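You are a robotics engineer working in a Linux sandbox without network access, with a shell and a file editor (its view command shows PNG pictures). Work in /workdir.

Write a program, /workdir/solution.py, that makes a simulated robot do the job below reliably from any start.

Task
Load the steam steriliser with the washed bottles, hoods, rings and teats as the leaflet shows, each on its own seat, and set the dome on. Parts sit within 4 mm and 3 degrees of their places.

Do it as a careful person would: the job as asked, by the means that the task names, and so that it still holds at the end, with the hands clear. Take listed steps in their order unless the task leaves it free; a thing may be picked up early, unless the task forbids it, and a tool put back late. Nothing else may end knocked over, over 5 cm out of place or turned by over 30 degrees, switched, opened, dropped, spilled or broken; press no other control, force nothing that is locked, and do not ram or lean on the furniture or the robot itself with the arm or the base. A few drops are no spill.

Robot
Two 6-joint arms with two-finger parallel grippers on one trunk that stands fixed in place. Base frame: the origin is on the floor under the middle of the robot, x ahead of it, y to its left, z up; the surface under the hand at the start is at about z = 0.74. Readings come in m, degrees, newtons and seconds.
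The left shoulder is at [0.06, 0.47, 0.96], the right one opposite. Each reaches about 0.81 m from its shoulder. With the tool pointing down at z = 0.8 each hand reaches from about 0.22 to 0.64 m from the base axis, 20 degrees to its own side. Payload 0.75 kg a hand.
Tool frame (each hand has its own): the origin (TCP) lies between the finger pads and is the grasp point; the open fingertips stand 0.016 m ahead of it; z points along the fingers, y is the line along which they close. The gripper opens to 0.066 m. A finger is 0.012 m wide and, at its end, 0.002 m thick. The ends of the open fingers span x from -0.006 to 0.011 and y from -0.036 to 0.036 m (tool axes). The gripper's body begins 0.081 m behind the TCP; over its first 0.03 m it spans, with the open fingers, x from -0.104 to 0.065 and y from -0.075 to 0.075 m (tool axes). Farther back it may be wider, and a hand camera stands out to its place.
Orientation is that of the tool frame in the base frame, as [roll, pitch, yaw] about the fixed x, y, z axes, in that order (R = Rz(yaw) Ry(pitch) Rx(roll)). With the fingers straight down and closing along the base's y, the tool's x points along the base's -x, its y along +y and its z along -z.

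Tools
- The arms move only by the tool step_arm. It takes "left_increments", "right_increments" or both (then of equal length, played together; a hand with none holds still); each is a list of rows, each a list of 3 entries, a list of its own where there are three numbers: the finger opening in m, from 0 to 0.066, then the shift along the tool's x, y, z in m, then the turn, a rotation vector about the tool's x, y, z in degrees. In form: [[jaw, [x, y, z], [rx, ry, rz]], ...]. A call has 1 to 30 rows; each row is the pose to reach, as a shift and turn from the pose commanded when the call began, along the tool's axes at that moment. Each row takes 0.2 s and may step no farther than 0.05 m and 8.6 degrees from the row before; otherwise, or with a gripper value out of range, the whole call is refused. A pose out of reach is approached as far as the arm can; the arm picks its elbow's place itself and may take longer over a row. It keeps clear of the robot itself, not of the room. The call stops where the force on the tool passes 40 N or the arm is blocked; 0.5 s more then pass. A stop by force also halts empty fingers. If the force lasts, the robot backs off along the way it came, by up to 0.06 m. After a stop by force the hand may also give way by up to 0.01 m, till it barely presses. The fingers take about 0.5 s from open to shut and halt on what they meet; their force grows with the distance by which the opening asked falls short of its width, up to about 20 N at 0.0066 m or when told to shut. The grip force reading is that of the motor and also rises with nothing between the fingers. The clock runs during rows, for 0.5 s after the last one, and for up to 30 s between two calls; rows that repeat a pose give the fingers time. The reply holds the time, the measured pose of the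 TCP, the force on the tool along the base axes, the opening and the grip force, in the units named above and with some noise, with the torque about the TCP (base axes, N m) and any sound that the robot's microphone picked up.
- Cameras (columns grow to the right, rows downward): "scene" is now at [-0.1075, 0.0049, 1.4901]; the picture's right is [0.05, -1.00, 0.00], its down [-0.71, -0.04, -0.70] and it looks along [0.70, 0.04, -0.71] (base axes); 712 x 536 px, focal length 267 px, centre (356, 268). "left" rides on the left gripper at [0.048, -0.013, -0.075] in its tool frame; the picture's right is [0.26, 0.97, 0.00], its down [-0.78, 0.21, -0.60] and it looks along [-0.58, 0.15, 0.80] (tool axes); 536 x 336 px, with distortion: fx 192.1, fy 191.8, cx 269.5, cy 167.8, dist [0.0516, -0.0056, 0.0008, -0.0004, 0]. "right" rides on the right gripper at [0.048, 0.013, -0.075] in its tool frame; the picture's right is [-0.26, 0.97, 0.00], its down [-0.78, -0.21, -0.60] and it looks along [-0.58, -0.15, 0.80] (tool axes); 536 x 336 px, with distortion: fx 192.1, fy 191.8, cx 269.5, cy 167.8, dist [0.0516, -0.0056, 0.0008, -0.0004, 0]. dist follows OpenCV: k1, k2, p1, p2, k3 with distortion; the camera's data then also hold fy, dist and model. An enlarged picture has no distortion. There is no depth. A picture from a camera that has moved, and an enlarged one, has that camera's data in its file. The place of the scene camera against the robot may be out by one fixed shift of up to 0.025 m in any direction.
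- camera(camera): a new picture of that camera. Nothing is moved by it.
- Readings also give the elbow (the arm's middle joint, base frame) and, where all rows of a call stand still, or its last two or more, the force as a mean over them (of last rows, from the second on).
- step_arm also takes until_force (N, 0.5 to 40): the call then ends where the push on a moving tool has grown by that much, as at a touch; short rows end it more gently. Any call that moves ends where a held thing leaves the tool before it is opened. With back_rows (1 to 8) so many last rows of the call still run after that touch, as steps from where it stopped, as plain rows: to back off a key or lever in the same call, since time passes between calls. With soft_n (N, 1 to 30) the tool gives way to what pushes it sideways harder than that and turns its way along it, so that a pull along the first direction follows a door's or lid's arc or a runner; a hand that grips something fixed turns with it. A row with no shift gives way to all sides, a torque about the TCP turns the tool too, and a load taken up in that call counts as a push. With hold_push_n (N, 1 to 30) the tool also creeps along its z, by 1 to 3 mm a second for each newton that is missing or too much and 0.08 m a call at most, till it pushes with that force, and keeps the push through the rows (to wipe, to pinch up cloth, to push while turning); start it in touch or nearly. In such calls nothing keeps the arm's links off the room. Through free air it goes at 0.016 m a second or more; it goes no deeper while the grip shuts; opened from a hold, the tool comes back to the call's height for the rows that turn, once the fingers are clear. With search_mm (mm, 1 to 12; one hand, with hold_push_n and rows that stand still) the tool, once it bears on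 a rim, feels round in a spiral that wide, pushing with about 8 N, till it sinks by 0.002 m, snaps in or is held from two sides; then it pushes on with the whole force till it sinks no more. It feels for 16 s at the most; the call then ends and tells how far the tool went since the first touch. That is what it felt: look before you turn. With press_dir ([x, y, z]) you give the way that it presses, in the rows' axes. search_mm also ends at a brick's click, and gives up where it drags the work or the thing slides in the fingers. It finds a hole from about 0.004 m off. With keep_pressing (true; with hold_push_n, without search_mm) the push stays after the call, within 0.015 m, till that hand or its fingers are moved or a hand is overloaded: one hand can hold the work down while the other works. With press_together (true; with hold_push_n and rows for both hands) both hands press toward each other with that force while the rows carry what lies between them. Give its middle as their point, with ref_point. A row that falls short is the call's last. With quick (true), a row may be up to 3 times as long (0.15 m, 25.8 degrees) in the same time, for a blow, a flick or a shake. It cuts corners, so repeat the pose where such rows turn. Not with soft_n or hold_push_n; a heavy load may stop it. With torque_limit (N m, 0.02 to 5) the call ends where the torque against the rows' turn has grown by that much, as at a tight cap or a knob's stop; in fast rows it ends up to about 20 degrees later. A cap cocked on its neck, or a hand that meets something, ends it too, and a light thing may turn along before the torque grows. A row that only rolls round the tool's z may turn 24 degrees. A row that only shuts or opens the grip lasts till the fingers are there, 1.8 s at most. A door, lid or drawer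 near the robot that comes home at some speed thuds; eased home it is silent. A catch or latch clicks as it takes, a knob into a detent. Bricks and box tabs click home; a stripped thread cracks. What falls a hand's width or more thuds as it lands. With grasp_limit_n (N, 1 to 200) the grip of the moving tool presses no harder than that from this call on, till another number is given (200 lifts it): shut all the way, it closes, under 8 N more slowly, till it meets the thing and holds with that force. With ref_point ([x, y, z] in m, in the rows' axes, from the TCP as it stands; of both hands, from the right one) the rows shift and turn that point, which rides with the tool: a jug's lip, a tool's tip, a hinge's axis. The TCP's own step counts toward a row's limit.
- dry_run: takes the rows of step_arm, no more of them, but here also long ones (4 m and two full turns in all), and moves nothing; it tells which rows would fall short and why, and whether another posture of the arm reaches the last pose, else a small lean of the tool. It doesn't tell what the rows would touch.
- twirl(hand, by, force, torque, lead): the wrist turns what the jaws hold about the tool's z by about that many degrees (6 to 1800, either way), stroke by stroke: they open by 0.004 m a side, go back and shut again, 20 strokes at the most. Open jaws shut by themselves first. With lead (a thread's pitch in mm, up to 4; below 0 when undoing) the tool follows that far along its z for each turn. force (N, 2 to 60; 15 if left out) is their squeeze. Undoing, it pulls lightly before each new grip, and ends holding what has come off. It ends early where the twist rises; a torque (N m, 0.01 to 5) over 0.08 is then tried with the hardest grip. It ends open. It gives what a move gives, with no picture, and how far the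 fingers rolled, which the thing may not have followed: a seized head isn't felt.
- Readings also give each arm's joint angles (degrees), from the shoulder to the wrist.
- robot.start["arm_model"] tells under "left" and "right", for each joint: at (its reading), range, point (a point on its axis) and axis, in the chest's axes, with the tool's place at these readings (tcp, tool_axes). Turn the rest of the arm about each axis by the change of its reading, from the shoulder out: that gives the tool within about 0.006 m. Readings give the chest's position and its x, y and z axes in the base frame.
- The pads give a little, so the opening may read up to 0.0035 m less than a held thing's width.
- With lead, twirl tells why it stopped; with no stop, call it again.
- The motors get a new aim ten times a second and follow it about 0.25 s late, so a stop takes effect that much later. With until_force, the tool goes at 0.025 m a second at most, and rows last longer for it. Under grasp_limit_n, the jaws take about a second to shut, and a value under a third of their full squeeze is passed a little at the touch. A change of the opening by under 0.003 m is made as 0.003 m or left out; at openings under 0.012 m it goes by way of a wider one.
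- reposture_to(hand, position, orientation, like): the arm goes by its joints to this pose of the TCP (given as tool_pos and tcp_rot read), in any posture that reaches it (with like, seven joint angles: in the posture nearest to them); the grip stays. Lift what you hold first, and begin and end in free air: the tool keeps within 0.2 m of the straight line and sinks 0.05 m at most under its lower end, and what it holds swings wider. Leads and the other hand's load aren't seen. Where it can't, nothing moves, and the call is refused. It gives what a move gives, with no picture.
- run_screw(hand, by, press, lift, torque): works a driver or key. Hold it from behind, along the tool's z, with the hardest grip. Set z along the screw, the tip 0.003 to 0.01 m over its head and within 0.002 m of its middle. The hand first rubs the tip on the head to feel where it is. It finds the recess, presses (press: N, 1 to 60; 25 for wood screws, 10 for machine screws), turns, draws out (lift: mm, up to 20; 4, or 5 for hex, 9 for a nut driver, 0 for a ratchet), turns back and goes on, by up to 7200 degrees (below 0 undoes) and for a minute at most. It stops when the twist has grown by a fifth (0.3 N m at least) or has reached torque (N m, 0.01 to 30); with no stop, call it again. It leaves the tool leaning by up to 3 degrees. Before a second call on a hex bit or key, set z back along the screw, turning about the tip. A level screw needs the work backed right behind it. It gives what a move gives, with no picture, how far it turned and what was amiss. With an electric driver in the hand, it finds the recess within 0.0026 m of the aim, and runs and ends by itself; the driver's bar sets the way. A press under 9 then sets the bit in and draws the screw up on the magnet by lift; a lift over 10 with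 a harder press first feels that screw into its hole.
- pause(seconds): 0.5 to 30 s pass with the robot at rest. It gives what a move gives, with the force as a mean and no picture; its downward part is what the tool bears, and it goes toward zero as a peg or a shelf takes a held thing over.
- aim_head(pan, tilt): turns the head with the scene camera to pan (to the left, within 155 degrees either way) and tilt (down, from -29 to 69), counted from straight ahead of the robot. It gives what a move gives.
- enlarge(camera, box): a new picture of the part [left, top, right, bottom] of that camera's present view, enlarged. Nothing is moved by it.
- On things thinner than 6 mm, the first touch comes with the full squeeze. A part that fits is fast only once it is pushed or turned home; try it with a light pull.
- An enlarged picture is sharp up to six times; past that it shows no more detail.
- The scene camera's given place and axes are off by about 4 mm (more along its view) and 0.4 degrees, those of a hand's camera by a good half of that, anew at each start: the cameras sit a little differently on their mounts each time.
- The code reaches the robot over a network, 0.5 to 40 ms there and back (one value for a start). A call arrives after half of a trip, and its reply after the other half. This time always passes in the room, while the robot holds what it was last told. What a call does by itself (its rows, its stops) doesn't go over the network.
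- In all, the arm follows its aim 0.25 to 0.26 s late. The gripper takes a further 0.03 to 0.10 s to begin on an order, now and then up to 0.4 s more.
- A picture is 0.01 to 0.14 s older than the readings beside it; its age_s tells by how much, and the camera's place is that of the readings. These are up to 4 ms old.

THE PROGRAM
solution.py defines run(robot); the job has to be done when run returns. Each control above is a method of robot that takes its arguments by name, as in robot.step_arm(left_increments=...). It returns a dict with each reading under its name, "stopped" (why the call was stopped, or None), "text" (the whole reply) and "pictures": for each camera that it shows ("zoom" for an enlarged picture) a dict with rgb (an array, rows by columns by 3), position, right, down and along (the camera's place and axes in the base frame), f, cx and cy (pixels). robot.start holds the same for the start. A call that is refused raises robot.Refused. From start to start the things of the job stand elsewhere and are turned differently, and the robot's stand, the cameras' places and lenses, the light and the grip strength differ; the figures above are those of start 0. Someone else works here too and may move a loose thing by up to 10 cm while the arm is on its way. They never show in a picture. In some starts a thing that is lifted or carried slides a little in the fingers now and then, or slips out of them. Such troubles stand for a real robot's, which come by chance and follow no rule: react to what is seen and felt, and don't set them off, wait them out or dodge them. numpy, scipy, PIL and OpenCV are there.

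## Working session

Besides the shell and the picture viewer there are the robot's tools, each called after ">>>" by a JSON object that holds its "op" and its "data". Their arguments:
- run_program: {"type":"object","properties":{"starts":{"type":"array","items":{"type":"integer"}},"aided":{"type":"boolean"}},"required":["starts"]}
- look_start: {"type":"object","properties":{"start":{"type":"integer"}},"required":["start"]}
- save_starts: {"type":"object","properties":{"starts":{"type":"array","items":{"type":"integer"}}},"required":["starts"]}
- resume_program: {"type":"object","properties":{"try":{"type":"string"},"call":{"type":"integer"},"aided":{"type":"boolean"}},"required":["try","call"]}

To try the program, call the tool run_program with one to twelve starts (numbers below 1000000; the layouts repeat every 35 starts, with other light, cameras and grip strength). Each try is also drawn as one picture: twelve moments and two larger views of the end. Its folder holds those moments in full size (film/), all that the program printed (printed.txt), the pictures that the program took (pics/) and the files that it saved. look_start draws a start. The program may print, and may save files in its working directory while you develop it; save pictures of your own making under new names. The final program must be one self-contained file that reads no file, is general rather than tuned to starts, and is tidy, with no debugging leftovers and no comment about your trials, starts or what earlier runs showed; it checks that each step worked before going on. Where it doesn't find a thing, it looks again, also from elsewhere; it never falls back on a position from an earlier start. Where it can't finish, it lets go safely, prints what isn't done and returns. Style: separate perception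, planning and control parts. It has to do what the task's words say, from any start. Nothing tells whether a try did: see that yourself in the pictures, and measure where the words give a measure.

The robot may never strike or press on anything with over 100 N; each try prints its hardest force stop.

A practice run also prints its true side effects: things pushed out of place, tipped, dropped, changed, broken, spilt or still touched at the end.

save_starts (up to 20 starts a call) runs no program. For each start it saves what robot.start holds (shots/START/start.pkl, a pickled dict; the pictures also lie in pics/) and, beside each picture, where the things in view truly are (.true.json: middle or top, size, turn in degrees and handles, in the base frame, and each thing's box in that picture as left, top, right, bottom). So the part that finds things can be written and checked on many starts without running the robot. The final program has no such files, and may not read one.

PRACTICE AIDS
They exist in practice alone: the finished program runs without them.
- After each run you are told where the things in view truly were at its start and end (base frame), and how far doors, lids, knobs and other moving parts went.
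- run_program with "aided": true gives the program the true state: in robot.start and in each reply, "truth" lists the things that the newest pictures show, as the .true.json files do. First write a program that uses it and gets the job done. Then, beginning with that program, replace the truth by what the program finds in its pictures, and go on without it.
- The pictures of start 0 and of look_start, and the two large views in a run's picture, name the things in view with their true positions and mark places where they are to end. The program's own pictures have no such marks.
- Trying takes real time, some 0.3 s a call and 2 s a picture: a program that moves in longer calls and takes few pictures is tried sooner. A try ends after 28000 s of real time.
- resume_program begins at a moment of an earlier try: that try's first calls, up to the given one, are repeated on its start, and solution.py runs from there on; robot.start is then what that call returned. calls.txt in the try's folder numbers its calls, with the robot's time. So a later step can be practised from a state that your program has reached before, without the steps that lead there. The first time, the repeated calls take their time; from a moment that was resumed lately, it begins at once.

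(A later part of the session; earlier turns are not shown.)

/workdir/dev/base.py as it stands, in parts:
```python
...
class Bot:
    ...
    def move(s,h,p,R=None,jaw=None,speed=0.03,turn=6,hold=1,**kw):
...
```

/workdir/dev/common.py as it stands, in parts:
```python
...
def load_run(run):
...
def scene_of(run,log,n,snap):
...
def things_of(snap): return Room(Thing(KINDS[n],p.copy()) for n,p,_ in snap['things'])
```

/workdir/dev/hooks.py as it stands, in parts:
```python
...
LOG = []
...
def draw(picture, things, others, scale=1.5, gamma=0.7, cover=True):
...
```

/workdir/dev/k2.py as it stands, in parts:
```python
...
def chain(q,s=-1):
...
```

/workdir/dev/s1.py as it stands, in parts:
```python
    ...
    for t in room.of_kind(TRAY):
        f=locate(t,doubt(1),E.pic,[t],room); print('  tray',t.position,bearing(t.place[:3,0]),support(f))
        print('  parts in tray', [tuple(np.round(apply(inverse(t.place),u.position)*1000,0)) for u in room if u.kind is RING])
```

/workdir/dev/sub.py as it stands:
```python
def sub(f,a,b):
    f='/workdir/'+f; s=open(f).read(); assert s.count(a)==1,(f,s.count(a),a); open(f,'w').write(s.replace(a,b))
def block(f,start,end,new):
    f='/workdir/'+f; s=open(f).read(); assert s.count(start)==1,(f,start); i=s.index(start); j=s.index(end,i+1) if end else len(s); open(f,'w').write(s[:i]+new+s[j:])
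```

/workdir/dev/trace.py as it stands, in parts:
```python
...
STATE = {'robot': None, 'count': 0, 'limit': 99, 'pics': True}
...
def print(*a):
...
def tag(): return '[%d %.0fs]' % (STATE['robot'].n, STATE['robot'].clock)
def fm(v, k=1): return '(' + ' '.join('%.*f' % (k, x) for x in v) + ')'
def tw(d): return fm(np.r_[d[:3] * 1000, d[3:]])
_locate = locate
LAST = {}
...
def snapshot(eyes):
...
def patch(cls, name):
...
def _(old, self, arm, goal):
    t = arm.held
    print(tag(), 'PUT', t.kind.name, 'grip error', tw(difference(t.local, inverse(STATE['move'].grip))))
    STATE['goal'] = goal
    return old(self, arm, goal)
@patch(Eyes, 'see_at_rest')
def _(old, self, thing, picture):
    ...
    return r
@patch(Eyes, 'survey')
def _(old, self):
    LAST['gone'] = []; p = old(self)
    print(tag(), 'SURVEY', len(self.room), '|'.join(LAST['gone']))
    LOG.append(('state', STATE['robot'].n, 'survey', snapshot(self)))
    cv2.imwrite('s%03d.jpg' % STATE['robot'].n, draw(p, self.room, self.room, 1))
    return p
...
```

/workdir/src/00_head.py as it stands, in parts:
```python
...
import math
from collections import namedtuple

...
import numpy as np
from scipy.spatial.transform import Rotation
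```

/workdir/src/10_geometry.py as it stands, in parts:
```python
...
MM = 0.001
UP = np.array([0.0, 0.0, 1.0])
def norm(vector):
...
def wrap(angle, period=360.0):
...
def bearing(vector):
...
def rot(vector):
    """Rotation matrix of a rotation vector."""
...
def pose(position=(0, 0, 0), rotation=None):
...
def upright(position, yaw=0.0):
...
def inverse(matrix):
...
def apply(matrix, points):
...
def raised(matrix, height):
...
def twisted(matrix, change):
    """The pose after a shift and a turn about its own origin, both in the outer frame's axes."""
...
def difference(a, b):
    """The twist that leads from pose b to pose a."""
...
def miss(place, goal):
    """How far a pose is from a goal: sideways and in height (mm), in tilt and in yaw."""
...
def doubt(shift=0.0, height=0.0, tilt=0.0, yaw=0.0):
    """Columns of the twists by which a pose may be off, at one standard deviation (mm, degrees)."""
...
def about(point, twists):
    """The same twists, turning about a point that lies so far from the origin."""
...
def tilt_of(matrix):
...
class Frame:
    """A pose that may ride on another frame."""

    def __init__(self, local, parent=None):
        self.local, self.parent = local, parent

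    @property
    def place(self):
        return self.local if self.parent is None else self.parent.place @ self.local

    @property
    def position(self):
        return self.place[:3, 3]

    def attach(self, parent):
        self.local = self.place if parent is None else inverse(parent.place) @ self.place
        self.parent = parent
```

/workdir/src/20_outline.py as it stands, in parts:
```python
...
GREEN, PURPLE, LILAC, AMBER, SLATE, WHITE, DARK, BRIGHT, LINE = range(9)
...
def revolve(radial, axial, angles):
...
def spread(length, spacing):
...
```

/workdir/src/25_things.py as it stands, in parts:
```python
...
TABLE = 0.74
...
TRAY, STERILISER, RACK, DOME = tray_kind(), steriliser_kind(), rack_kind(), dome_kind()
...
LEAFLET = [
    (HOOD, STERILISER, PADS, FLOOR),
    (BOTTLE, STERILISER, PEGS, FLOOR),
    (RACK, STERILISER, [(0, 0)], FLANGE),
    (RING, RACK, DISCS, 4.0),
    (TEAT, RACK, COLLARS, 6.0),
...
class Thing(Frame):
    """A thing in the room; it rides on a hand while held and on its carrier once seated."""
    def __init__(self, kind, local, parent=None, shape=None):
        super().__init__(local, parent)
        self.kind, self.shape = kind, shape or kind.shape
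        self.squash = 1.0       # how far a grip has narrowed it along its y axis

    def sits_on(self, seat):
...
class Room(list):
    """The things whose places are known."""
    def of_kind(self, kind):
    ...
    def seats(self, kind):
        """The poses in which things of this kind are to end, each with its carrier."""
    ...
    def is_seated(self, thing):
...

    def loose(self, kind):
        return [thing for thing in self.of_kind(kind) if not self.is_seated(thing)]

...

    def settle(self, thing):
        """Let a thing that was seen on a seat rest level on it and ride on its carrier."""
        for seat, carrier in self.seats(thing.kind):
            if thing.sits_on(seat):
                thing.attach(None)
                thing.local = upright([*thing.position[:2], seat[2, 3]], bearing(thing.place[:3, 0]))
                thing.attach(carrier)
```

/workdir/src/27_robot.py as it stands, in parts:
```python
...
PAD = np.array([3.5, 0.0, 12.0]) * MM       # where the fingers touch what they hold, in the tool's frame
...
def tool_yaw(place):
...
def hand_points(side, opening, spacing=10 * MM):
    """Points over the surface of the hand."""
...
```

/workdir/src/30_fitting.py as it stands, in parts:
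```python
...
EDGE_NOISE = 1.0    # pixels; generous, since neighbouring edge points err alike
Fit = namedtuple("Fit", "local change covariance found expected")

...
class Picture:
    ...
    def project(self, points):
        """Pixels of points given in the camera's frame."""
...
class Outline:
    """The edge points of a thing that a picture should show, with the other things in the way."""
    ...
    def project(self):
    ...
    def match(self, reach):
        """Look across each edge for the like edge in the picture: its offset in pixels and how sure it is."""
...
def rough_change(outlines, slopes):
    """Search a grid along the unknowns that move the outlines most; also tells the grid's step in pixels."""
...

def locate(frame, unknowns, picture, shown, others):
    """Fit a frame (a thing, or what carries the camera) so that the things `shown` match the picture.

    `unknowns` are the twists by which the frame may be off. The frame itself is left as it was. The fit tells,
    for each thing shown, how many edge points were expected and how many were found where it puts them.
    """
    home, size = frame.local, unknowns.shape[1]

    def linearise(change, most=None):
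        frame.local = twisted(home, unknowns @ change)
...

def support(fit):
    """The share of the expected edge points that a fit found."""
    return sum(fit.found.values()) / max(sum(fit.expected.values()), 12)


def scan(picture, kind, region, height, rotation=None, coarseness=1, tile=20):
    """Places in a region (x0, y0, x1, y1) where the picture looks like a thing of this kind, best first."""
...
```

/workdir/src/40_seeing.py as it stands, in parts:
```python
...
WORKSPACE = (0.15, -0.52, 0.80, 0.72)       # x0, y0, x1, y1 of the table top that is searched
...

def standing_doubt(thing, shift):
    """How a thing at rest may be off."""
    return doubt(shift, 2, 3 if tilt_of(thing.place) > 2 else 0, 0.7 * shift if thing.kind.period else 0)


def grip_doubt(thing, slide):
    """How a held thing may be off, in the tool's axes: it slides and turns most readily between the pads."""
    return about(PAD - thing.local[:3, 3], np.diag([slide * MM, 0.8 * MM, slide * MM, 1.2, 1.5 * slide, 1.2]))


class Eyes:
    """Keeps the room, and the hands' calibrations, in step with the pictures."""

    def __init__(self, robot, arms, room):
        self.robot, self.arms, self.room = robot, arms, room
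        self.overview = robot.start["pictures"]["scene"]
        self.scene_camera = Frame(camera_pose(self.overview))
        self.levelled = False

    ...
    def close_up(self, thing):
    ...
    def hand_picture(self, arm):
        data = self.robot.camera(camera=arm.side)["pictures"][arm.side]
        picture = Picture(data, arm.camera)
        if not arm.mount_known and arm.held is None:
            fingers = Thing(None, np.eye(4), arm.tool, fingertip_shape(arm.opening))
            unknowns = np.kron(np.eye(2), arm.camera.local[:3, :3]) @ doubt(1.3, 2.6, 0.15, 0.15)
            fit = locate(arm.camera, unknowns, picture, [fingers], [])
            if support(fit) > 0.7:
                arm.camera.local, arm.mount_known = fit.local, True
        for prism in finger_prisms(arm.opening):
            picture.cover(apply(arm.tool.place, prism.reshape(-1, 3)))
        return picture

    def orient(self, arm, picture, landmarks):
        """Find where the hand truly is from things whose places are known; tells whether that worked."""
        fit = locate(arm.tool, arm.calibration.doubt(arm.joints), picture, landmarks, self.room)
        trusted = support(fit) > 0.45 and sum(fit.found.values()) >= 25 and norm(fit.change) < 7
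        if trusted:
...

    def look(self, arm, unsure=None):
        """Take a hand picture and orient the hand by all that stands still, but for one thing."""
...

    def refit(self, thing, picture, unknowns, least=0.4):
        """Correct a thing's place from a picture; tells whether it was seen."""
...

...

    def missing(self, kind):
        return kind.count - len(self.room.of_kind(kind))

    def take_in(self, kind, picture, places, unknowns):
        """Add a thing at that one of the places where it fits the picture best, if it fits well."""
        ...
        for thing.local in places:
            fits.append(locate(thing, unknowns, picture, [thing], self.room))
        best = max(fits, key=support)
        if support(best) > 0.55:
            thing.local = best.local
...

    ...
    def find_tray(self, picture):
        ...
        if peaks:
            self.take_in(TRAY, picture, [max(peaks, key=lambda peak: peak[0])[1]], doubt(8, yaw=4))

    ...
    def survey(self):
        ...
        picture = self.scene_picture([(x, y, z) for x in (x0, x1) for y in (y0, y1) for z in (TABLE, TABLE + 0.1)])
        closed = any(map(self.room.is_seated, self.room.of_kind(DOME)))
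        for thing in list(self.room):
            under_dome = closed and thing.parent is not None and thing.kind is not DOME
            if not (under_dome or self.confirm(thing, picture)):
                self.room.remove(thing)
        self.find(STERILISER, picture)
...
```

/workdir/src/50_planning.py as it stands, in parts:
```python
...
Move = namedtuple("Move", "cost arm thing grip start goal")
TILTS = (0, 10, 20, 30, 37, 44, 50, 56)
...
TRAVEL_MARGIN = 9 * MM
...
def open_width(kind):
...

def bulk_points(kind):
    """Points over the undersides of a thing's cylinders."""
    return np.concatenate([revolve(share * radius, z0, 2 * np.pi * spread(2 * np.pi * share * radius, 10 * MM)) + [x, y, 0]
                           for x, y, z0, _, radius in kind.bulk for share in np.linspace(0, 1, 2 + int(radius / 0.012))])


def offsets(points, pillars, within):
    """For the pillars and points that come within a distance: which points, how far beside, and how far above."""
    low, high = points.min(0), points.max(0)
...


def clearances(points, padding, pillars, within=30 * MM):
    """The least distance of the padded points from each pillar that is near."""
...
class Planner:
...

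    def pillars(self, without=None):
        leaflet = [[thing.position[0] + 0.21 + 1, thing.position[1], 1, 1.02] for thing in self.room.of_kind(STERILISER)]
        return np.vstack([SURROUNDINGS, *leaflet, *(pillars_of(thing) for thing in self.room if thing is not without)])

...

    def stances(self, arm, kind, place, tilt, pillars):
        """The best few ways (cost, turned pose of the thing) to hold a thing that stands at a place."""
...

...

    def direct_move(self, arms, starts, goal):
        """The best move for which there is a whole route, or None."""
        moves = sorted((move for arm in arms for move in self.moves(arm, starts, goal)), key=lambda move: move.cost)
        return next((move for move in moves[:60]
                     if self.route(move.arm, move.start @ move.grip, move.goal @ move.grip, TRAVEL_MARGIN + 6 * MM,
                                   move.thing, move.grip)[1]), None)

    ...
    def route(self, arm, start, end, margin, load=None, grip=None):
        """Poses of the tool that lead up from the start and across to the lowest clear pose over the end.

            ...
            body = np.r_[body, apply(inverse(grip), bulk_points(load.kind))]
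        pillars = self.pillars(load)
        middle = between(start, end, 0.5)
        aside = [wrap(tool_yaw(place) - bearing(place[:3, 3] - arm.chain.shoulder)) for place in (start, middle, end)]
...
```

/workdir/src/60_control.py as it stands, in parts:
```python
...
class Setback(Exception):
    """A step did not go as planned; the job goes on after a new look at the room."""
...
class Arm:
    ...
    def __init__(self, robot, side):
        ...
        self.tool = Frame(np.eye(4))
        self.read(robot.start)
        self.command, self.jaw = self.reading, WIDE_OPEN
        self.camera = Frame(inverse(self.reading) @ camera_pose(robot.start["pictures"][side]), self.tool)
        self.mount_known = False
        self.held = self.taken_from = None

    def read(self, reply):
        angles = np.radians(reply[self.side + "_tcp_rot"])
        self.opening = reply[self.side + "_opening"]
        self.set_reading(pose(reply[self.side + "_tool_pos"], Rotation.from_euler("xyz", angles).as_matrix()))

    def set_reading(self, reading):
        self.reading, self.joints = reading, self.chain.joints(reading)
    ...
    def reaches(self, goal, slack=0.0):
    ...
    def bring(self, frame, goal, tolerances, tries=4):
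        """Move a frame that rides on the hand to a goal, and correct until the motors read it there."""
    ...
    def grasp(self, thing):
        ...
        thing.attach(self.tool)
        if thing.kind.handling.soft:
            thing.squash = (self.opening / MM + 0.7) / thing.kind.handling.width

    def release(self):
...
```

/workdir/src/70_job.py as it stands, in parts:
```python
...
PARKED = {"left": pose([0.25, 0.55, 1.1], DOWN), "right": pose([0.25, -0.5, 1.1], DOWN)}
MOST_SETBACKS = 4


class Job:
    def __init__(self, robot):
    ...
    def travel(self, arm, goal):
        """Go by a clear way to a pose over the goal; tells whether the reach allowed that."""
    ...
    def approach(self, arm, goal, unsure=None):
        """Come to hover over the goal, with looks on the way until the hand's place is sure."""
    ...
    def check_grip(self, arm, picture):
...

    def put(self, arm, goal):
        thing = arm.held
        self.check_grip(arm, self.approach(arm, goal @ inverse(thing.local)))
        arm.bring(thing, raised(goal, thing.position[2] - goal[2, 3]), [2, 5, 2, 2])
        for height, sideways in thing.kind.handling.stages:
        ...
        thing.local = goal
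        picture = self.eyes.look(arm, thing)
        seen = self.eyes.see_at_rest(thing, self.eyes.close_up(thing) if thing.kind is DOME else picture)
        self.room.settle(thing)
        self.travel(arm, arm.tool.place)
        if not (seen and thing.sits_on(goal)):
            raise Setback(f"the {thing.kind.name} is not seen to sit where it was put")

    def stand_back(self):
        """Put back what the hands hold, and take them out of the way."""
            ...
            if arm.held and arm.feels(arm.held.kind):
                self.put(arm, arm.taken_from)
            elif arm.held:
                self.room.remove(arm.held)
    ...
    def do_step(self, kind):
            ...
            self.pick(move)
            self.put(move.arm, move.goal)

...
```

```bash
cd /workdir && cat > /tmp/e4.py <<'EOF'
exec(open('/workdir/dev/sub.py').read())
sub('src/00_head.py',"from scipy.spatial","from scipy.linalg import block_diag\nfrom scipy.spatial")
f='src/10_geometry.py'
sub(f,'''    """A pose that may ride on another frame."""

''','''    """A pose that may ride on another frame."""

    squash = 1.0        # how far a grip has narrowed it along its y axis

''')
f='src/25_things.py'
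sub(f,"        self.squash = 1.0       # how far a grip has narrowed it along its y axis\n","")
sub(f,'''    def loose(self, kind):''','''    def is_covered(self, thing):
        """Whether the thing is seated under the rack or the dome."""
        steps = [kind for kind, *_ in LEAFLET]
        return self.is_seated(thing) and any(self.is_seated(cover) for kind in (RACK, DOME) for cover in self.of_kind(kind)
                                             if steps.index(kind) > steps.index(thing.kind))

    def loose(self, kind):''')
f='src/30_fitting.py'
sub(f,'"local change covariance found expected"','"local change covariance spread found expected"')
block(f,"def locate(","def support(",'''def locate(frame, unknowns, pictures, shown, others):
    """Fit a frame (a thing, or what carries the camera) so that the things `shown` match the pictures.

    `unknowns` are the twists by which the frame may be off; a seventh row is its squash. The frame itself is left
    as it was. The fit tells, for each thing shown, how many edge points were expected and how many were found.
    """
    home, squash, size = frame.local, frame.squash, unknowns.shape[1]

    def linearise(change, most=None):
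        outlines, moves = None, []
        for twist in (change + 1e-3 * np.eye(size + 1, size, -1)) @ unknowns.T:
            frame.local, frame.squash = twisted(home, twist[:6]), squash + twist[6:].sum()
            if outlines is None:
                outlines = list(filter(len, (Outline(picture, thing, others, most) for picture in pictures for thing in shown)))
            else:
                moves.append([(outline.project() - outline.pixels) / 1e-3 for outline in outlines])
        frame.local, frame.squash = home, squash
        return outlines, [np.stack(move, -1) for move in zip(*moves)]

    found, expected = Counter(), Counter()
    nothing = Fit(home, np.zeros(size), np.eye(size), np.linalg.norm(unknowns, axis=1), found, expected)
    outlines, slopes = linearise(nothing.change, max(20, 200 // max(len(shown), 1)))
    if not outlines:
        return nothing
    change, step = rough_change(outlines, slopes)
    for reach in [reach for reach in (18, 12, 8) if reach < 3 * step] + [5, 3, 2]:
        outlines, slopes = linearise(change)
        if not outlines:
            return nothing
        offsets, sure = np.concatenate([outline.match(reach) for outline in outlines], axis=1)
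        across = np.concatenate([np.einsum("nak,na->nk", slope, o.normals) for o, slope in zip(outlines, slopes)])
        scale, update = max(0.5, reach / 4), np.zeros(size)
        for width in (2 * scale, 1.5 * scale, scale, scale):
            weight = sure**2 / (1 + ((offsets - across @ update) / width) ** 2) ** 2 / max(EDGE_NOISE, scale) ** 2
            information = across.T @ (weight[:, None] * across) + np.eye(size)
            update = np.linalg.solve(information, across.T @ (weight * offsets) - change)
        change = change + update
    hits = (sure > 0.4) & (np.abs(offsets - across @ update) < 1.2)
    for outline, hit in zip(outlines, np.split(hits, np.cumsum([len(outline) for outline in outlines]))):
        found[outline.thing] += int(hit[outline.kinds != LILAC].sum())
        expected[outline.thing] += int(np.sum(outline.kinds != LILAC))
    covariance = np.linalg.inv(information)
    return Fit(twisted(home, unknowns[:6] @ change), change, covariance, np.sqrt(np.diag(unknowns @ covariance @ unknowns.T)),
               found, expected)


''')
sub('src/00_head.py',"import namedtuple","import Counter, namedtuple")
f='src/40_seeing.py'
block(f,"def standing_doubt","class Eyes",'''def standing_doubt(thing, shift):
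    """How a thing at rest may be off."""
    askew = tilt_of(thing.place) > 2
    return doubt(shift, 2 if askew else 0.8, 3 * askew, 0.7 * shift if thing.kind.period else 0)


def grip_doubt(thing, slide):
    """How a held thing may be off, in the tool's axes: it slides and turns most readily between the pads."""
    sideways, twist = (0.7 + 0.1 * slide) * MM, 0.8 + 0.4 * slide
    twists = about(PAD - thing.local[:3, 3], np.diag([slide * MM, sideways, slide * MM, twist, 1.5 * slide, twist]))
    return block_diag(twists, 0.03) if thing.kind.handling.soft else twists


''')
sub(f,"locate(arm.camera, unknowns, picture, ","locate(arm.camera, unknowns, [picture], ")
sub(f,"arm.calibration.doubt(arm.joints), picture, ","arm.calibration.doubt(arm.joints), [picture], ")
block(f,"    def refit(","    def missing(",'''    def fit(self, thing, unknowns, *pictures):
        return locate(thing, unknowns, pictures, [thing], self.room)

    def refit(self, thing, picture, unknowns):
        """Correct a thing's place from a picture; tells whether it was seen."""
        fit = self.fit(thing, unknowns, picture)
        seen = support(fit) > 0.4 and norm(fit.change) < 5
        if seen:
            thing.local = fit.local
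        return seen

    def see_in_hand(self, arm, picture):
        """Correct the place of a held thing: near where it was gripped, unless the picture clearly shows that it slid."""
        thing = arm.held
        thing.local = arm.grip
        firm, slid = (self.fit(thing, grip_doubt(thing, slide), picture) for slide in (0.7, 6))
        fit = slid if support(slid) > support(firm) + 0.15 or norm(firm.change) > 3.5 else firm
        seen = support(fit) > 0.4
        if seen:
            thing.local = fit.local
        if thing.kind is DOME:      # its rim hangs too far below the hand's own camera
            seen = self.refit(thing, self.close_up(thing), about(PAD - thing.local[:3, 3], doubt(0.3, 0.3, 2, 2)))
        if fit is slid or thing.kind is DOME:
            arm.grip = thing.local
        return seen

    def see_at_rest(self, thing, *pictures):
        """The fit of a thing that rests on something: level, unless the pictures clearly show it askew."""
        yaw = 2 if thing.kind.period else 0
        level, askew = (self.fit(thing, unknowns, *pictures) for unknowns in (doubt(1.5, 0.7, 0.5, yaw), doubt(4, 4, 6, yaw)))
        leaning = miss(askew.local, thing.local)[2] > 4 * askew.spread[3:5].max()
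        return askew if support(askew) > support(level) + (0.05 if leaning else 0.17) else level

    def confirm(self, thing, picture):
        """Follow a shift of a thing; False where the picture has a free view of its place and does not show it."""
        fit = self.see_at_rest(thing, picture)
        if support(fit) > 0.6 and np.any(miss(fit.local, thing.local) > [2, 2, 2, 1]):
            thing.local = fit.local
        return fit.expected[thing] < 20 or support(fit) > (0.25 if self.room.is_seated(thing) else 0.45)

''')
sub(f,"fits.append(locate(thing, unknowns, picture, [thing], self.room))","fits.append(self.fit(thing, unknowns, picture))")
sub(f,'''        closed = any(map(self.room.is_seated, self.room.of_kind(DOME)))
        for thing in list(self.room):
            under_dome = closed and thing.parent is not None and thing.kind is not DOME
            if not (under_dome or self.confirm(thing, picture)):
''','''        for thing in list(self.room):
            if not (self.room.is_covered(thing) or self.confirm(thing, picture)):
''')
f='src/60_control.py'
sub(f,"self.held = self.taken_from = None","self.held = self.grip = self.taken_from = None      # `grip` is where the thing sat in the hand when last it slid")
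sub(f,'''        self.opening = reply[self.side + "_opening"]
''','''        self.opening = reply[self.side + "_opening"]
        if self.held and self.held.kind.handling.soft:
            self.held.squash = (self.opening / MM + 0.45) / self.held.kind.handling.width
''')
sub(f,"        self.read(robot.start)\n","        self.held = self.grip = self.taken_from = None      # `grip`: the held thing's pose in the hand since it last slid\n        self.read(robot.start)\n")
sub(f,"        self.held = self.grip = self.taken_from = None      # `grip` is where the thing sat in the hand when last it slid\n","")
sub(f,'''        if thing.kind.handling.soft:
            thing.squash = (self.opening / MM + 0.7) / thing.kind.handling.width
''','''        off_centre = apply(inverse(thing.local), PAD) * [1, 1, 0] @ -thing.local[1, :3]
        self.grip = thing.local = pose([0, -off_centre, 0]) @ thing.local
''')
f='src/70_job.py'
sub(f,'''        picture = self.eyes.look(arm, thing)
        seen = self.eyes.see_at_rest(thing, self.eyes.close_up(thing) if thing.kind is DOME else picture)
        self.room.settle(thing)
        self.travel(arm, arm.tool.place)
        if not (seen and thing.sits_on(goal)):
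''','''        pictures = [self.eyes.look(arm, thing)] + ([self.eyes.close_up(thing)] if thing.kind is DOME else [])
        fit = self.eyes.see_at_rest(thing, *pictures)
        if support(fit) > 0.35:
            thing.local = fit.local
        self.room.settle(thing)
        self.travel(arm, arm.tool.place)
        if not (support(fit) > 0.35 and thing.sits_on(goal)):
''')
sub(f,'''    def stand_back(self):''','''    def put_back(self, arm):
        """Set the held thing down where it was taken from, without relying on the cameras."""
        try:
            self.travel(arm, arm.taken_from @ inverse(arm.held.local))
            arm.bring(arm.held, raised(arm.taken_from, arm.held.position[2] - arm.taken_from[2, 3]), [2, 5, 2, 2])
            arm.bring(arm.held, raised(arm.taken_from, 1.5 * MM), [2, 1.5, 2, 2], tries=2)
        finally:
            arm.release()

    def stand_back(self):''')
sub(f,"                self.put(arm, arm.taken_from)\n","                self.put_back(arm)\n")
f='dev/trace.py'
sub(f,'''def locate(frame, unknowns, picture, shown, others):
    LAST['prev'] = LAST.get('fit'); LAST['fit'] = _locate(frame, unknowns, picture, shown, others)''','''def locate(frame, unknowns, pictures, shown, others):
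    LAST['prev'] = LAST.get('fit'); LAST['fit'] = _locate(frame, unknowns, pictures, shown, others)''')
block(f,"@patch(Eyes, 'see_at_rest')","@patch(Eyes, 'survey')",'''@patch(Eyes, 'see_in_hand')
def _(old, self, arm, picture):
    t = arm.held; grip = arm.grip; fits = []
    self.fit = lambda *a: fits.append(Eyes.fit(self, *a)) or fits[-1]
    r = old(self, arm, picture); del self.fit
    print(tag(), '  inhand', t.kind.name, r, 'SLID' if arm.grip is not grip and t.kind is not DOME else '', *('sup %.2f chi %.1f %s' % (support(f), norm(f.change), tw(difference(f.local, grip))) for f in fits[:2]), 'n', fits[0].expected[t], 'sq %.3f' % (t.squash + .03 * fits[0].change[6:].sum()))
    LOG.append(('state', STATE['robot'].n, 'refit', snapshot(self)))
    if t.kind is not DOME: cv2.imwrite('v%03d.jpg' % STATE['robot'].n, draw(picture, self.room, self.room))
    return r
@patch(Eyes, 'see_at_rest')
def _(old, self, thing, *pictures):
    r = old(self, thing, *pictures); a, b = LAST['prev'], LAST['fit']
    if STATE.get('survey'):
        LAST['gone'].append('%s%s %.2f/%.2f %.1f%s' % (thing.kind.name[:3], '*' if self.room.is_seated(thing) else '', support(a), support(b), miss(r.local, thing.local)[0], ' ASKEW %s' % fm(miss(r.local, thing.local)) if r is b else ''))
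        return r
    print(tag(), 'REST', thing.kind.name, 'ASKEW' if r is b else '', 'level %.2f askew %.2f n %d' % (support(a), support(b), b.expected[thing]), fm(miss(a.local, STATE['goal'])), 'askew', fm(miss(b.local, STATE['goal'])), 'sd %.1f' % b.spread[3:5].max())
    cv2.imwrite('v%03d.jpg' % STATE['robot'].n, draw(pictures[0], self.room, self.room))
    home = thing.local; thing.local = r.local; LOG.append(('state', STATE['robot'].n, 'rest', snapshot(self))); thing.local = home
    return r
@patch(Eyes, 'confirm')
def _(old, self, thing, picture):
    r = old(self, thing, picture)
    if not r: LAST['gone'].append('GONE')
    return r
''')
sub(f,"LAST['gone'] = []; p = old(self)","LAST['gone'] = []; STATE['survey'] = True\n    try: p = old(self)\n    finally: STATE['survey'] = False")
EOF
python3 /tmp/e4.py; python3 dev/build.py; sed -i 's/locate(t,doubt(1),E.pic,/locate(t,doubt(1),[E.pic],/' dev/s1.py; python3 dev/s1.py 016_start5 | head -2; grep -n "off_centre" -B4 -A2 src/60_control.py
```

```text
1517 lines
016_start5 19 t 5.0
118-            self.set_jaw(open_width(thing.kind))
119-            raise Setback(f"the fingers missed the {thing.kind.name}")
120-        self.held, self.taken_from = thing, thing.place
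121-        thing.attach(self.tool)
122:        off_centre = apply(inverse(thing.local), PAD) * [1, 1, 0] @ -thing.local[1, :3]
123:        self.grip = thing.local = pose([0, -off_centre, 0]) @ thing.local
124-
125-    def release(self):
```

```bash
cd /workdir && cat > /tmp/e5.py <<'EOF'
exec(open('/workdir/dev/sub.py').read())
block('src/60_control.py',"        off_centre = ","\n    def release",'''        off_centre = apply(thing.local, apply(inverse(thing.local), PAD) * UP)[1]
        self.grip = thing.local = pose([0, -off_centre, 0]) @ thing.local
''')
EOF
python3 /tmp/e5.py; grep -h SURVEY runs/016_start5/trace.txt | cut -c1-100; cat > dev/s2.py <<'EOF'
exec(open('/workdir/dev/common.py').read())
for r in sys.argv[1:]:
    run,log,start=load_run(r)
    st=[e for e in log if e[0]=='state' and e[2]=='survey'][0]
    room=Room(t for t in things_of(st[3]) if t.kind is not TRAY); pic=scene_of(run,log,st[1],st[3])
    peaks = sorted([peak for yaw in range(-40, 41, 8) for peak in scan(pic, TRAY, WORKSPACE, TABLE, rot([0, 0, yaw]), 4)],key=lambda p:-p[0])
    for s,p in peaks[:3]:
        t=Thing(TRAY,p); f=locate(t,doubt(8,yaw=4),[pic],[t],room); print(r,'%.2f'%s,p[:2,3],bearing(p[:3,0]),'->',f.local[:2,3],'%.1f %.2f'%(bearing(f.local[:3,0]),support(f)))
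    t=Thing(TRAY,peaks[0][1]); t.local=locate(t,doubt(8,yaw=4),[pic],[t],room).local
    c=pic.project(apply(inverse(pic.camera.place),t.position)).astype(int)
    cv2.imwrite('/tmp/v.jpg',draw(pic,[t],room,1)[max(c[1]-250,0):c[1]+250,max(c[0]-350,0):c[0]+350])
EOF
python3 dev/s2.py 016_start2 016_start8 016_start5
```

```text
[8 11s] SURVEY 19 
[109 154s] SURVEY 20 ste 748/829 0.1|dom 283/296 0.0|rac 502/647 0.0|rin 91/97 0.0|rin 90/98 0.0|rin
[234 312s] SURVEY 20 ste 395/459 0.1|dom 283/296 0.0|rac 505/647 0.0|rin 91/97 0.1|rin 90/98 0.1|rin
[273 365s] SURVEY 20 ste 219/243 0.0|dom 282/296 0.0|rac* 537/641 1.6|rin 90/97 0.1|rin 91/98 0.1|ri
[371 499s] SURVEY 20 ste 219/243 0.0|dom 286/296 0.0|rac* 351/455 1.7|rin* 83/96 1.6|rin* 90/100 1.3
[503 656s] SURVEY 20 ste 218/243 0.0|dom 281/296 0.0|rac* 153/257 1.8|rin* 82/96 0.6|rin* 77/91 1.7|
[623 784s] SURVEY 20 ste 166/243 0.2|dom* 128/192 0.4|tra 152/208 1.8
016_start2 0.68 [0.39  0.344] 0.0 -> [0.3816 0.3454] 0.2 0.78
016_start2 0.58 [0.45  0.344] 0.0 -> [0.4403 0.3456] 0.2 0.51
016_start2 0.40 [0.45  0.356] 8.0 -> [0.434  0.3456] 0.2 0.58
016_start8 0.78 [0.438 0.44 ] 0.0 -> [0.434 0.437] -0.8 0.78
016_start8 0.55 [0.51 0.44] 0.0 -> [0.502  0.4361] -0.7 0.37
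016_start8 0.40 [0.498 0.452] 8.0 -> [0.4969 0.4362] -0.6 0.32
016_start5 0.79 [0.474 0.404] 0.0 -> [0.4696 0.4073] 0.3 0.62
016_start5 0.60 [0.546 0.404] 0.0 -> [0.5354 0.4077] 0.3 0.30
016_start5 0.47 [0.414 0.404] 0.0 -> [0.4073 0.4053] 0.2 0.52
```

View /tmp/v.jpg

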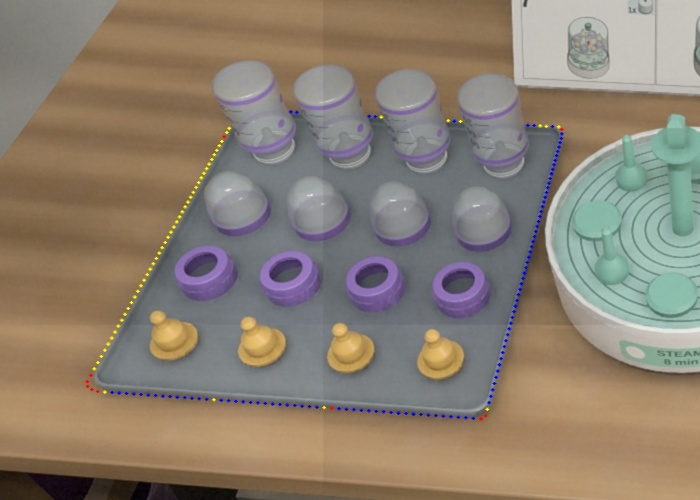

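```bash
cd /workdir && cat > /tmp/e6.py <<'EOF'
exec(open('/workdir/dev/sub.py').read())
f='src/40_seeing.py'
sub(f,"def take_in(self, kind, picture, places, unknowns):","def take_in(self, kind, picture, places, unknowns, least=0.55):")
sub(f,"if support(best) > 0.55:","if support(best) > least:")
sub(f,"doubt(8, yaw=4))","doubt(8, yaw=4), 0.35)")
sub(f,'''        if support(fit) > 0.6 and np.any(miss(fit.local, thing.local) > [2, 2, 2, 1]):
            thing.local = fit.local
''','''        if support(fit) > 0.6 and fit.expected[thing] >= 30:
            thing.local = fit.local
            self.room.settle(thing)
''')
f='src/25_things.py'
block(f,"    def settle(",None,'''    def settle(self, thing):
        """Let a thing that was seen on a seat, or upright on the ground, rest level there; on a seat it rides on its carrier."""
        thing.attach(None)
        yaw = bearing(thing.place[:3, 0])
        ground = upright([*thing.position[:2], TABLE] if thing.kind is TRAY else self.ground(thing.position), yaw)
        for seat, carrier in [(ground, None), *self.seats(thing.kind)]:
            if thing.sits_on(seat):
                thing.local = upright([*thing.position[:2], seat[2, 3]], yaw)
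                thing.attach(carrier)
''')
sub(f,'''    def is_covered(''','''    def riders(self, carrier):
        return [thing for thing in self if thing.parent is carrier]

    def is_covered(''')
f='src/50_planning.py'
block(f,"def bulk_points","def offsets",'''def bulk_points(kind):
    """Points over the ends of a thing's cylinders."""
    return np.concatenate([revolve(share * radius, z, 2 * np.pi * spread(2 * np.pi * share * radius, 10 * MM)) + [x, y, 0]
                           for x, y, *ends, radius in kind.bulk for z in ends
                           for share in np.linspace(0, 1, 2 + int(radius / 0.012))])


''')
sub(f,"def pillars(self, without=None):","def pillars(self, *without):")
sub(f,"if thing is not without)])","if thing not in without)])")
block(f,"    def stances(","    def direct_move",'''    def stances(self, arm, kind, place, grip, pillars):
        """The best few ways (cost, the place turned about the thing's axis) to hold a thing there in this grip."""
        hand = hand_points(arm.side, open_width(kind))
        padding = np.interp(hand[:, 2], [-80 * MM, 10 * MM], [4 * MM, 0])
        ahead = bearing(place[:3, 3] - arm.chain.shoulder)
        options = []
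        for angle in range(0, 360, kind.period or 10):
            turned = place @ upright([0, 0, 0], angle)
            ends = [raised(turned @ grip, lift * MM) for lift in (0, kind.handling.lift + 10)]
            aside, tilt = abs(wrap(tool_yaw(ends[0]) - ahead)), 180 - tilt_of(ends[0])
            stretch = max(arm.chain.stretch(end) for end in ends)
            if aside < 130 and tilt < 65 and stretch < 0.62:
                gaps = clearances(apply(ends[0], hand), padding, pillars)
                if gaps.min() > 0:
                    cost = (4 * np.exp(-gaps / (4 * MM)).sum() + 0.3 * (aside / 90) ** 2 + 0.2 * ((tilt - 15) / 30) ** 2
                            + math.exp((stretch - 0.595) / 0.015))
                    options.append((cost, turned, ends))
        reachable = (option[:2] for option in sorted(options, key=lambda option: option[0])
                     if all(arm.reaches(end, 6 * MM) for end in option[2]))
        return list(itertools.islice(reachable, 3))

    def turned_for_grip(self, arm, goal):
        """The goal of the held thing, turned anew for the way in which it now sits in the hand; None if there is no way."""
        stances = self.stances(arm, arm.held.kind, goal, inverse(arm.held.local), self.pillars(arm.held))
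        return next((turned for _, turned in stances if self.has_route(arm, arm.tool.place, turned, arm.held, inverse(arm.held.local))), None)

    def moves(self, arm, starts, goal):
        """The ways for an arm to bring one of several like things, {thing: its pose}, to the goal."""
        kind = next(iter(starts)).kind
        for grip in (grip_of(kind, tilt) for tilt in TILTS):
            for thing, place in starts.items():
                gives = self.stances(arm, kind, goal, grip, self.pillars(thing))
                takes = self.stances(arm, kind, place, grip, self.pillars(thing)) if gives else []
                for (take_cost, start), (give_cost, end) in itertools.product(takes, gives):
                    turn = norm(difference(end, start)[3:]) / 90
                    yield Move(take_cost + give_cost + turn * (1.0 if kind.period else 0.1), arm, thing, grip, start, end)

    def has_route(self, arm, tool, goal, thing, grip):
        return self.route(arm, tool, goal @ grip, TRAVEL_MARGIN + 6 * MM, thing, grip)[1]

''')
sub(f,'''        return next((move for move in moves[:60]
                     if self.route(move.arm, move.start @ move.grip, move.goal @ move.grip, TRAVEL_MARGIN + 6 * MM,
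                                   move.thing, move.grip)[1]), None)''','''        return next((move for move in moves[:60]
                     if self.has_route(move.arm, move.start @ move.grip, move.goal, move.thing, move.grip)), None)''')
sub(f,"        pillars = self.pillars(load)\n","        pillars = self.pillars(load, *self.room.riders(load)) if load else self.pillars()\n")
f='src/70_job.py'
sub(f,'''    def put(self, arm, goal):
        thing = arm.held
        self.check_grip(arm, self.approach(arm, goal @ inverse(thing.local)))
''','''    def carry(self, move):
        """Bring the held thing over its goal, which is turned anew whenever it has slid; tells that goal."""
        arm, grip, goal = move.arm, inverse(move.grip), move.goal
        for _ in range(4):
            if has_slid(arm.held.local, grip):
                grip, goal = arm.held.local, self.planner.turned_for_grip(arm, goal)
                if goal is None:
                    break
            self.check_grip(arm, self.approach(arm, goal @ inverse(arm.held.local)))
            if not has_slid(arm.held.local, grip):
                return goal
        raise Setback(f"the {arm.held.kind.name} has slid too far in the fingers")

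    def put(self, arm, goal):
        thing = arm.held
''')
sub(f,"            self.put(move.arm, move.goal)","            self.put(move.arm, self.carry(move))")
sub(f,'''class Job:''','''def has_slid(local, planned):
    """Whether a thing sits in the hand so differently that the hand's way has to be planned again."""
    step = difference(inverse(local), inverse(planned))
    return norm(step[:3]) > 5 * MM or norm(step[3:]) > 5


class Job:''')
sub(f,"MOST_SETBACKS = 4","MOST_SETBACKS = 6")
f='dev/trace.py'
sub(f,"print(tag(), 'PUT', t.kind.name,","print(tag(), 'PUT', t.kind.name, '' if goal is STATE['move'].goal else 'REPLANNED',")
EOF
python3 /tmp/e6.py; python3 dev/p2.py 016_start8 016_start2| cut -c1-120; python3 dev/build.py dev/hooks.py dev/trace.py
```

```text
   hood left cost 3.72 tilt 10 yaws -40 -160 clear [16.7  5.8] stretch 0.393 0.573 t 1.6 [0.4657 0.5473] [0.5004 0.1414]
   hood left cost 3.28 tilt 10 yaws -40 70 clear [16.8  5.8] stretch 0.380 0.564 t 1.4 [0.4647 0.4733] [0.4288 0.0703]
   hood left cost 1.66 tilt 30 yaws -50 -90 clear [16.  8.] stretch 0.338 0.403 t 1.0 [0.4636 0.3993] [0.4293 0.2131]
   hood left cost 1.83 tilt 37 yaws -50 -0 clear [14.4  7.7] stretch 0.327 0.372 t 0.6 [0.4627 0.3253] [0.3576 0.1419]
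   bottle left cost 0.34 tilt 10 yaws -60 -30 clear [22.6 24.2] stretch 0.488 0.547 t 1.1 [0.5448 0.3242] [0.4793 0.091 
   bottle left cost 0.36 tilt 20 yaws -50 -90 clear [24.1 23.8] stretch 0.466 0.483 t 0.7 [0.5478 0.5463] [0.4797 0.192 
   bottle left cost 0.31 tilt 20 yaws -50 -0 clear [24.  23.8] stretch 0.450 0.468 t 0.6 [0.5468 0.4723] [0.3783 0.0914]
   bottle left cost 0.07 tilt 20 yaws -20 -30 clear [30.  23.6] stretch 0.428 0.374 t 0.3 [0.5458 0.3983] [0.3787 0.1924
   rack left cost 0.69 tilt 30 yaws -90 -90 clear [26.   9.1] stretch 0.543 0.460 t 0.1 [ 0.3481 -0.093 ] [0.429  0.1417
   ring left cost 4.11 tilt 0 yaws -40 -50 clear [6. 6.] stretch 0.333 0.570 t 1.6 [0.3906 0.4742] [0.492  0.1415]
   ring left cost 4.05 tilt 0 yaws -40 -40 clear [6. 6.] stretch 0.340 0.566 t 1.4 [0.3895 0.4003] [0.4288 0.0787]
   ring left cost 4.57 tilt 20 yaws -90 -30 clear [4.5 4.5] stretch 0.337 0.415 t 0.9 [0.3885 0.3263] [0.4292 0.2047]
   ring left cost 5.43 tilt 0 yaws 80 -130 clear [6. 6.] stretch 0.343 0.478 t 0.4 [0.3869 0.5673] [0.366  0.1419]
   teat left cost 2.45 tilt 10 yaws 40 40 clear [11.2  8. ] stretch 0.253 0.580 t 1.9 [0.3215 0.4012] [0.4748 0.0956]
   teat left cost 1.53 tilt 0 yaws -10 -50 clear [12.   8.6] stretch 0.266 0.534 t 1.3 [0.3225 0.4752] [0.4751 0.1875]
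   teat left cost 1.62 tilt 0 yaws -20 -40 clear [12.   8.6] stretch 0.301 0.527 t 1.0 [0.3205 0.3272] [0.3829 0.0959]
   teat left cost 1.81 tilt 0 yaws 30 40 clear [12.   8.6] stretch 0.279 0.463 t 0.4 [0.3236 0.5492] [0.3832 0.1878]
   dome right cost 0.14 tilt 30 yaws 40 50 clear [30. 30.] stretch 0.459 0.394 t 0.6 [ 0.5376 -0.2237] [ 0.314  -0.0733]
   dome left cost 0.34 tilt 37 yaws -60 -50 clear [30.  25.1] stretch 0.492 0.415 t 0.2 [ 0.314  -0.0733] [0.429  0.1417
   hood left cost 3.90 tilt 56 yaws -80 0 clear [10.1  7.5] stretch 0.364 0.523 t 1.8 [0.4103 0.4555] [ 0.3759 -0.0324]
   hood left cost 4.31 tilt 20 yaws 50 -120 clear [12.   4.8] stretch 0.337 0.565 t 1.3 [0.4104 0.3813] [0.4472 0.0391]
   hood left cost 2.08 tilt 37 yaws -60 0 clear [11.4  7.7] stretch 0.294 0.449 t 1.3 [0.4105 0.3073] [0.3043 0.0389]
   hood left cost 2.36 tilt 30 yaws 0 -90 clear [11.6  8. ] stretch 0.343 0.409 t 0.6 [0.4106 0.2332] [0.3757 0.1104]
   bottle left cost 0.50 tilt 20 yaws -50 -30 clear [24.8 17.9] stretch 0.395 0.554 t 1.0 [0.4926 0.4557] [ 0.4264 -0.01
   bottle left cost 0.33 tilt 20 yaws -50 -10 clear [24.7 18.2] stretch 0.394 0.523 t 1.0 [0.4927 0.3815] [ 0.3253 -0.01
   bottle left cost 0.21 tilt 20 yaws -50 -90 clear [24.8 23.8] stretch 0.408 0.494 t 0.6 [0.4927 0.3075] [0.4262 0.0896
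   bottle left cost 0.06 tilt 20 yaws -40 -40 clear [30.  24.4] stretch 0.430 0.414 t 0.4 [0.4929 0.2333] [0.3252 0.0894
   rack right cost 0.72 tilt 30 yaws 90 90 clear [21.8  9.1] stretch 0.292 0.537 t 0.1 [ 0.296  -0.1961] [0.3758 0.039 ]
   ring left cost 5.68 tilt 10 yaws 40 -40 clear [5.2 5.2] stretch 0.274 0.578 t 2.0 [0.3363 0.3812] [ 0.3759 -0.024 ]
   ring left cost 4.90 tilt 30 yaws -110 -110 clear [4. 4.] stretch 0.319 0.549 t 1.5 [0.3364 0.3071] [0.4388 0.0391]
   ring left cost 4.36 tilt 0 yaws -50 -130 clear [6. 6.] stretch 0.279 0.527 t 1.2 [0.3362 0.4553] [0.3128 0.0389]
   ring left cost 4.50 tilt 10 yaws -120 -40 clear [5.2 5.2] stretch 0.359 0.480 t 0.6 [0.3365 0.2331] [0.3757 0.102 ]
   teat left cost 3.65 tilt 30 yaws -110 -120 clear [10.   6.7] stretch 0.282 0.585 t 2.2 [0.2686 0.233 ] [ 0.4218 -0.00
   teat left cost 1.93 tilt 0 yaws -30 -40 clear [12.   8.6] stretch 0.268 0.577 t 2.0 [0.2684 0.3071] [ 0.3299 -0.007 ]
   teat left cost 1.63 tilt 0 yaws -20 -50 clear [12.   8.6] stretch 0.230 0.559 t 1.2 [0.2682 0.3811] [0.4217 0.085 ]
   teat left cost 1.89 tilt 0 yaws -20 -130 clear [12.   8.6] stretch 0.212 0.501 t 0.7 [0.2681 0.4552] [0.3297 0.0849]
   dome right cost 0.54 tilt 44 yaws 40 60 clear [30.  24.9] stretch 0.337 0.485 t 0.3 [ 0.4862 -0.3257] [0.3758 0.039 ]
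1707 lines
```

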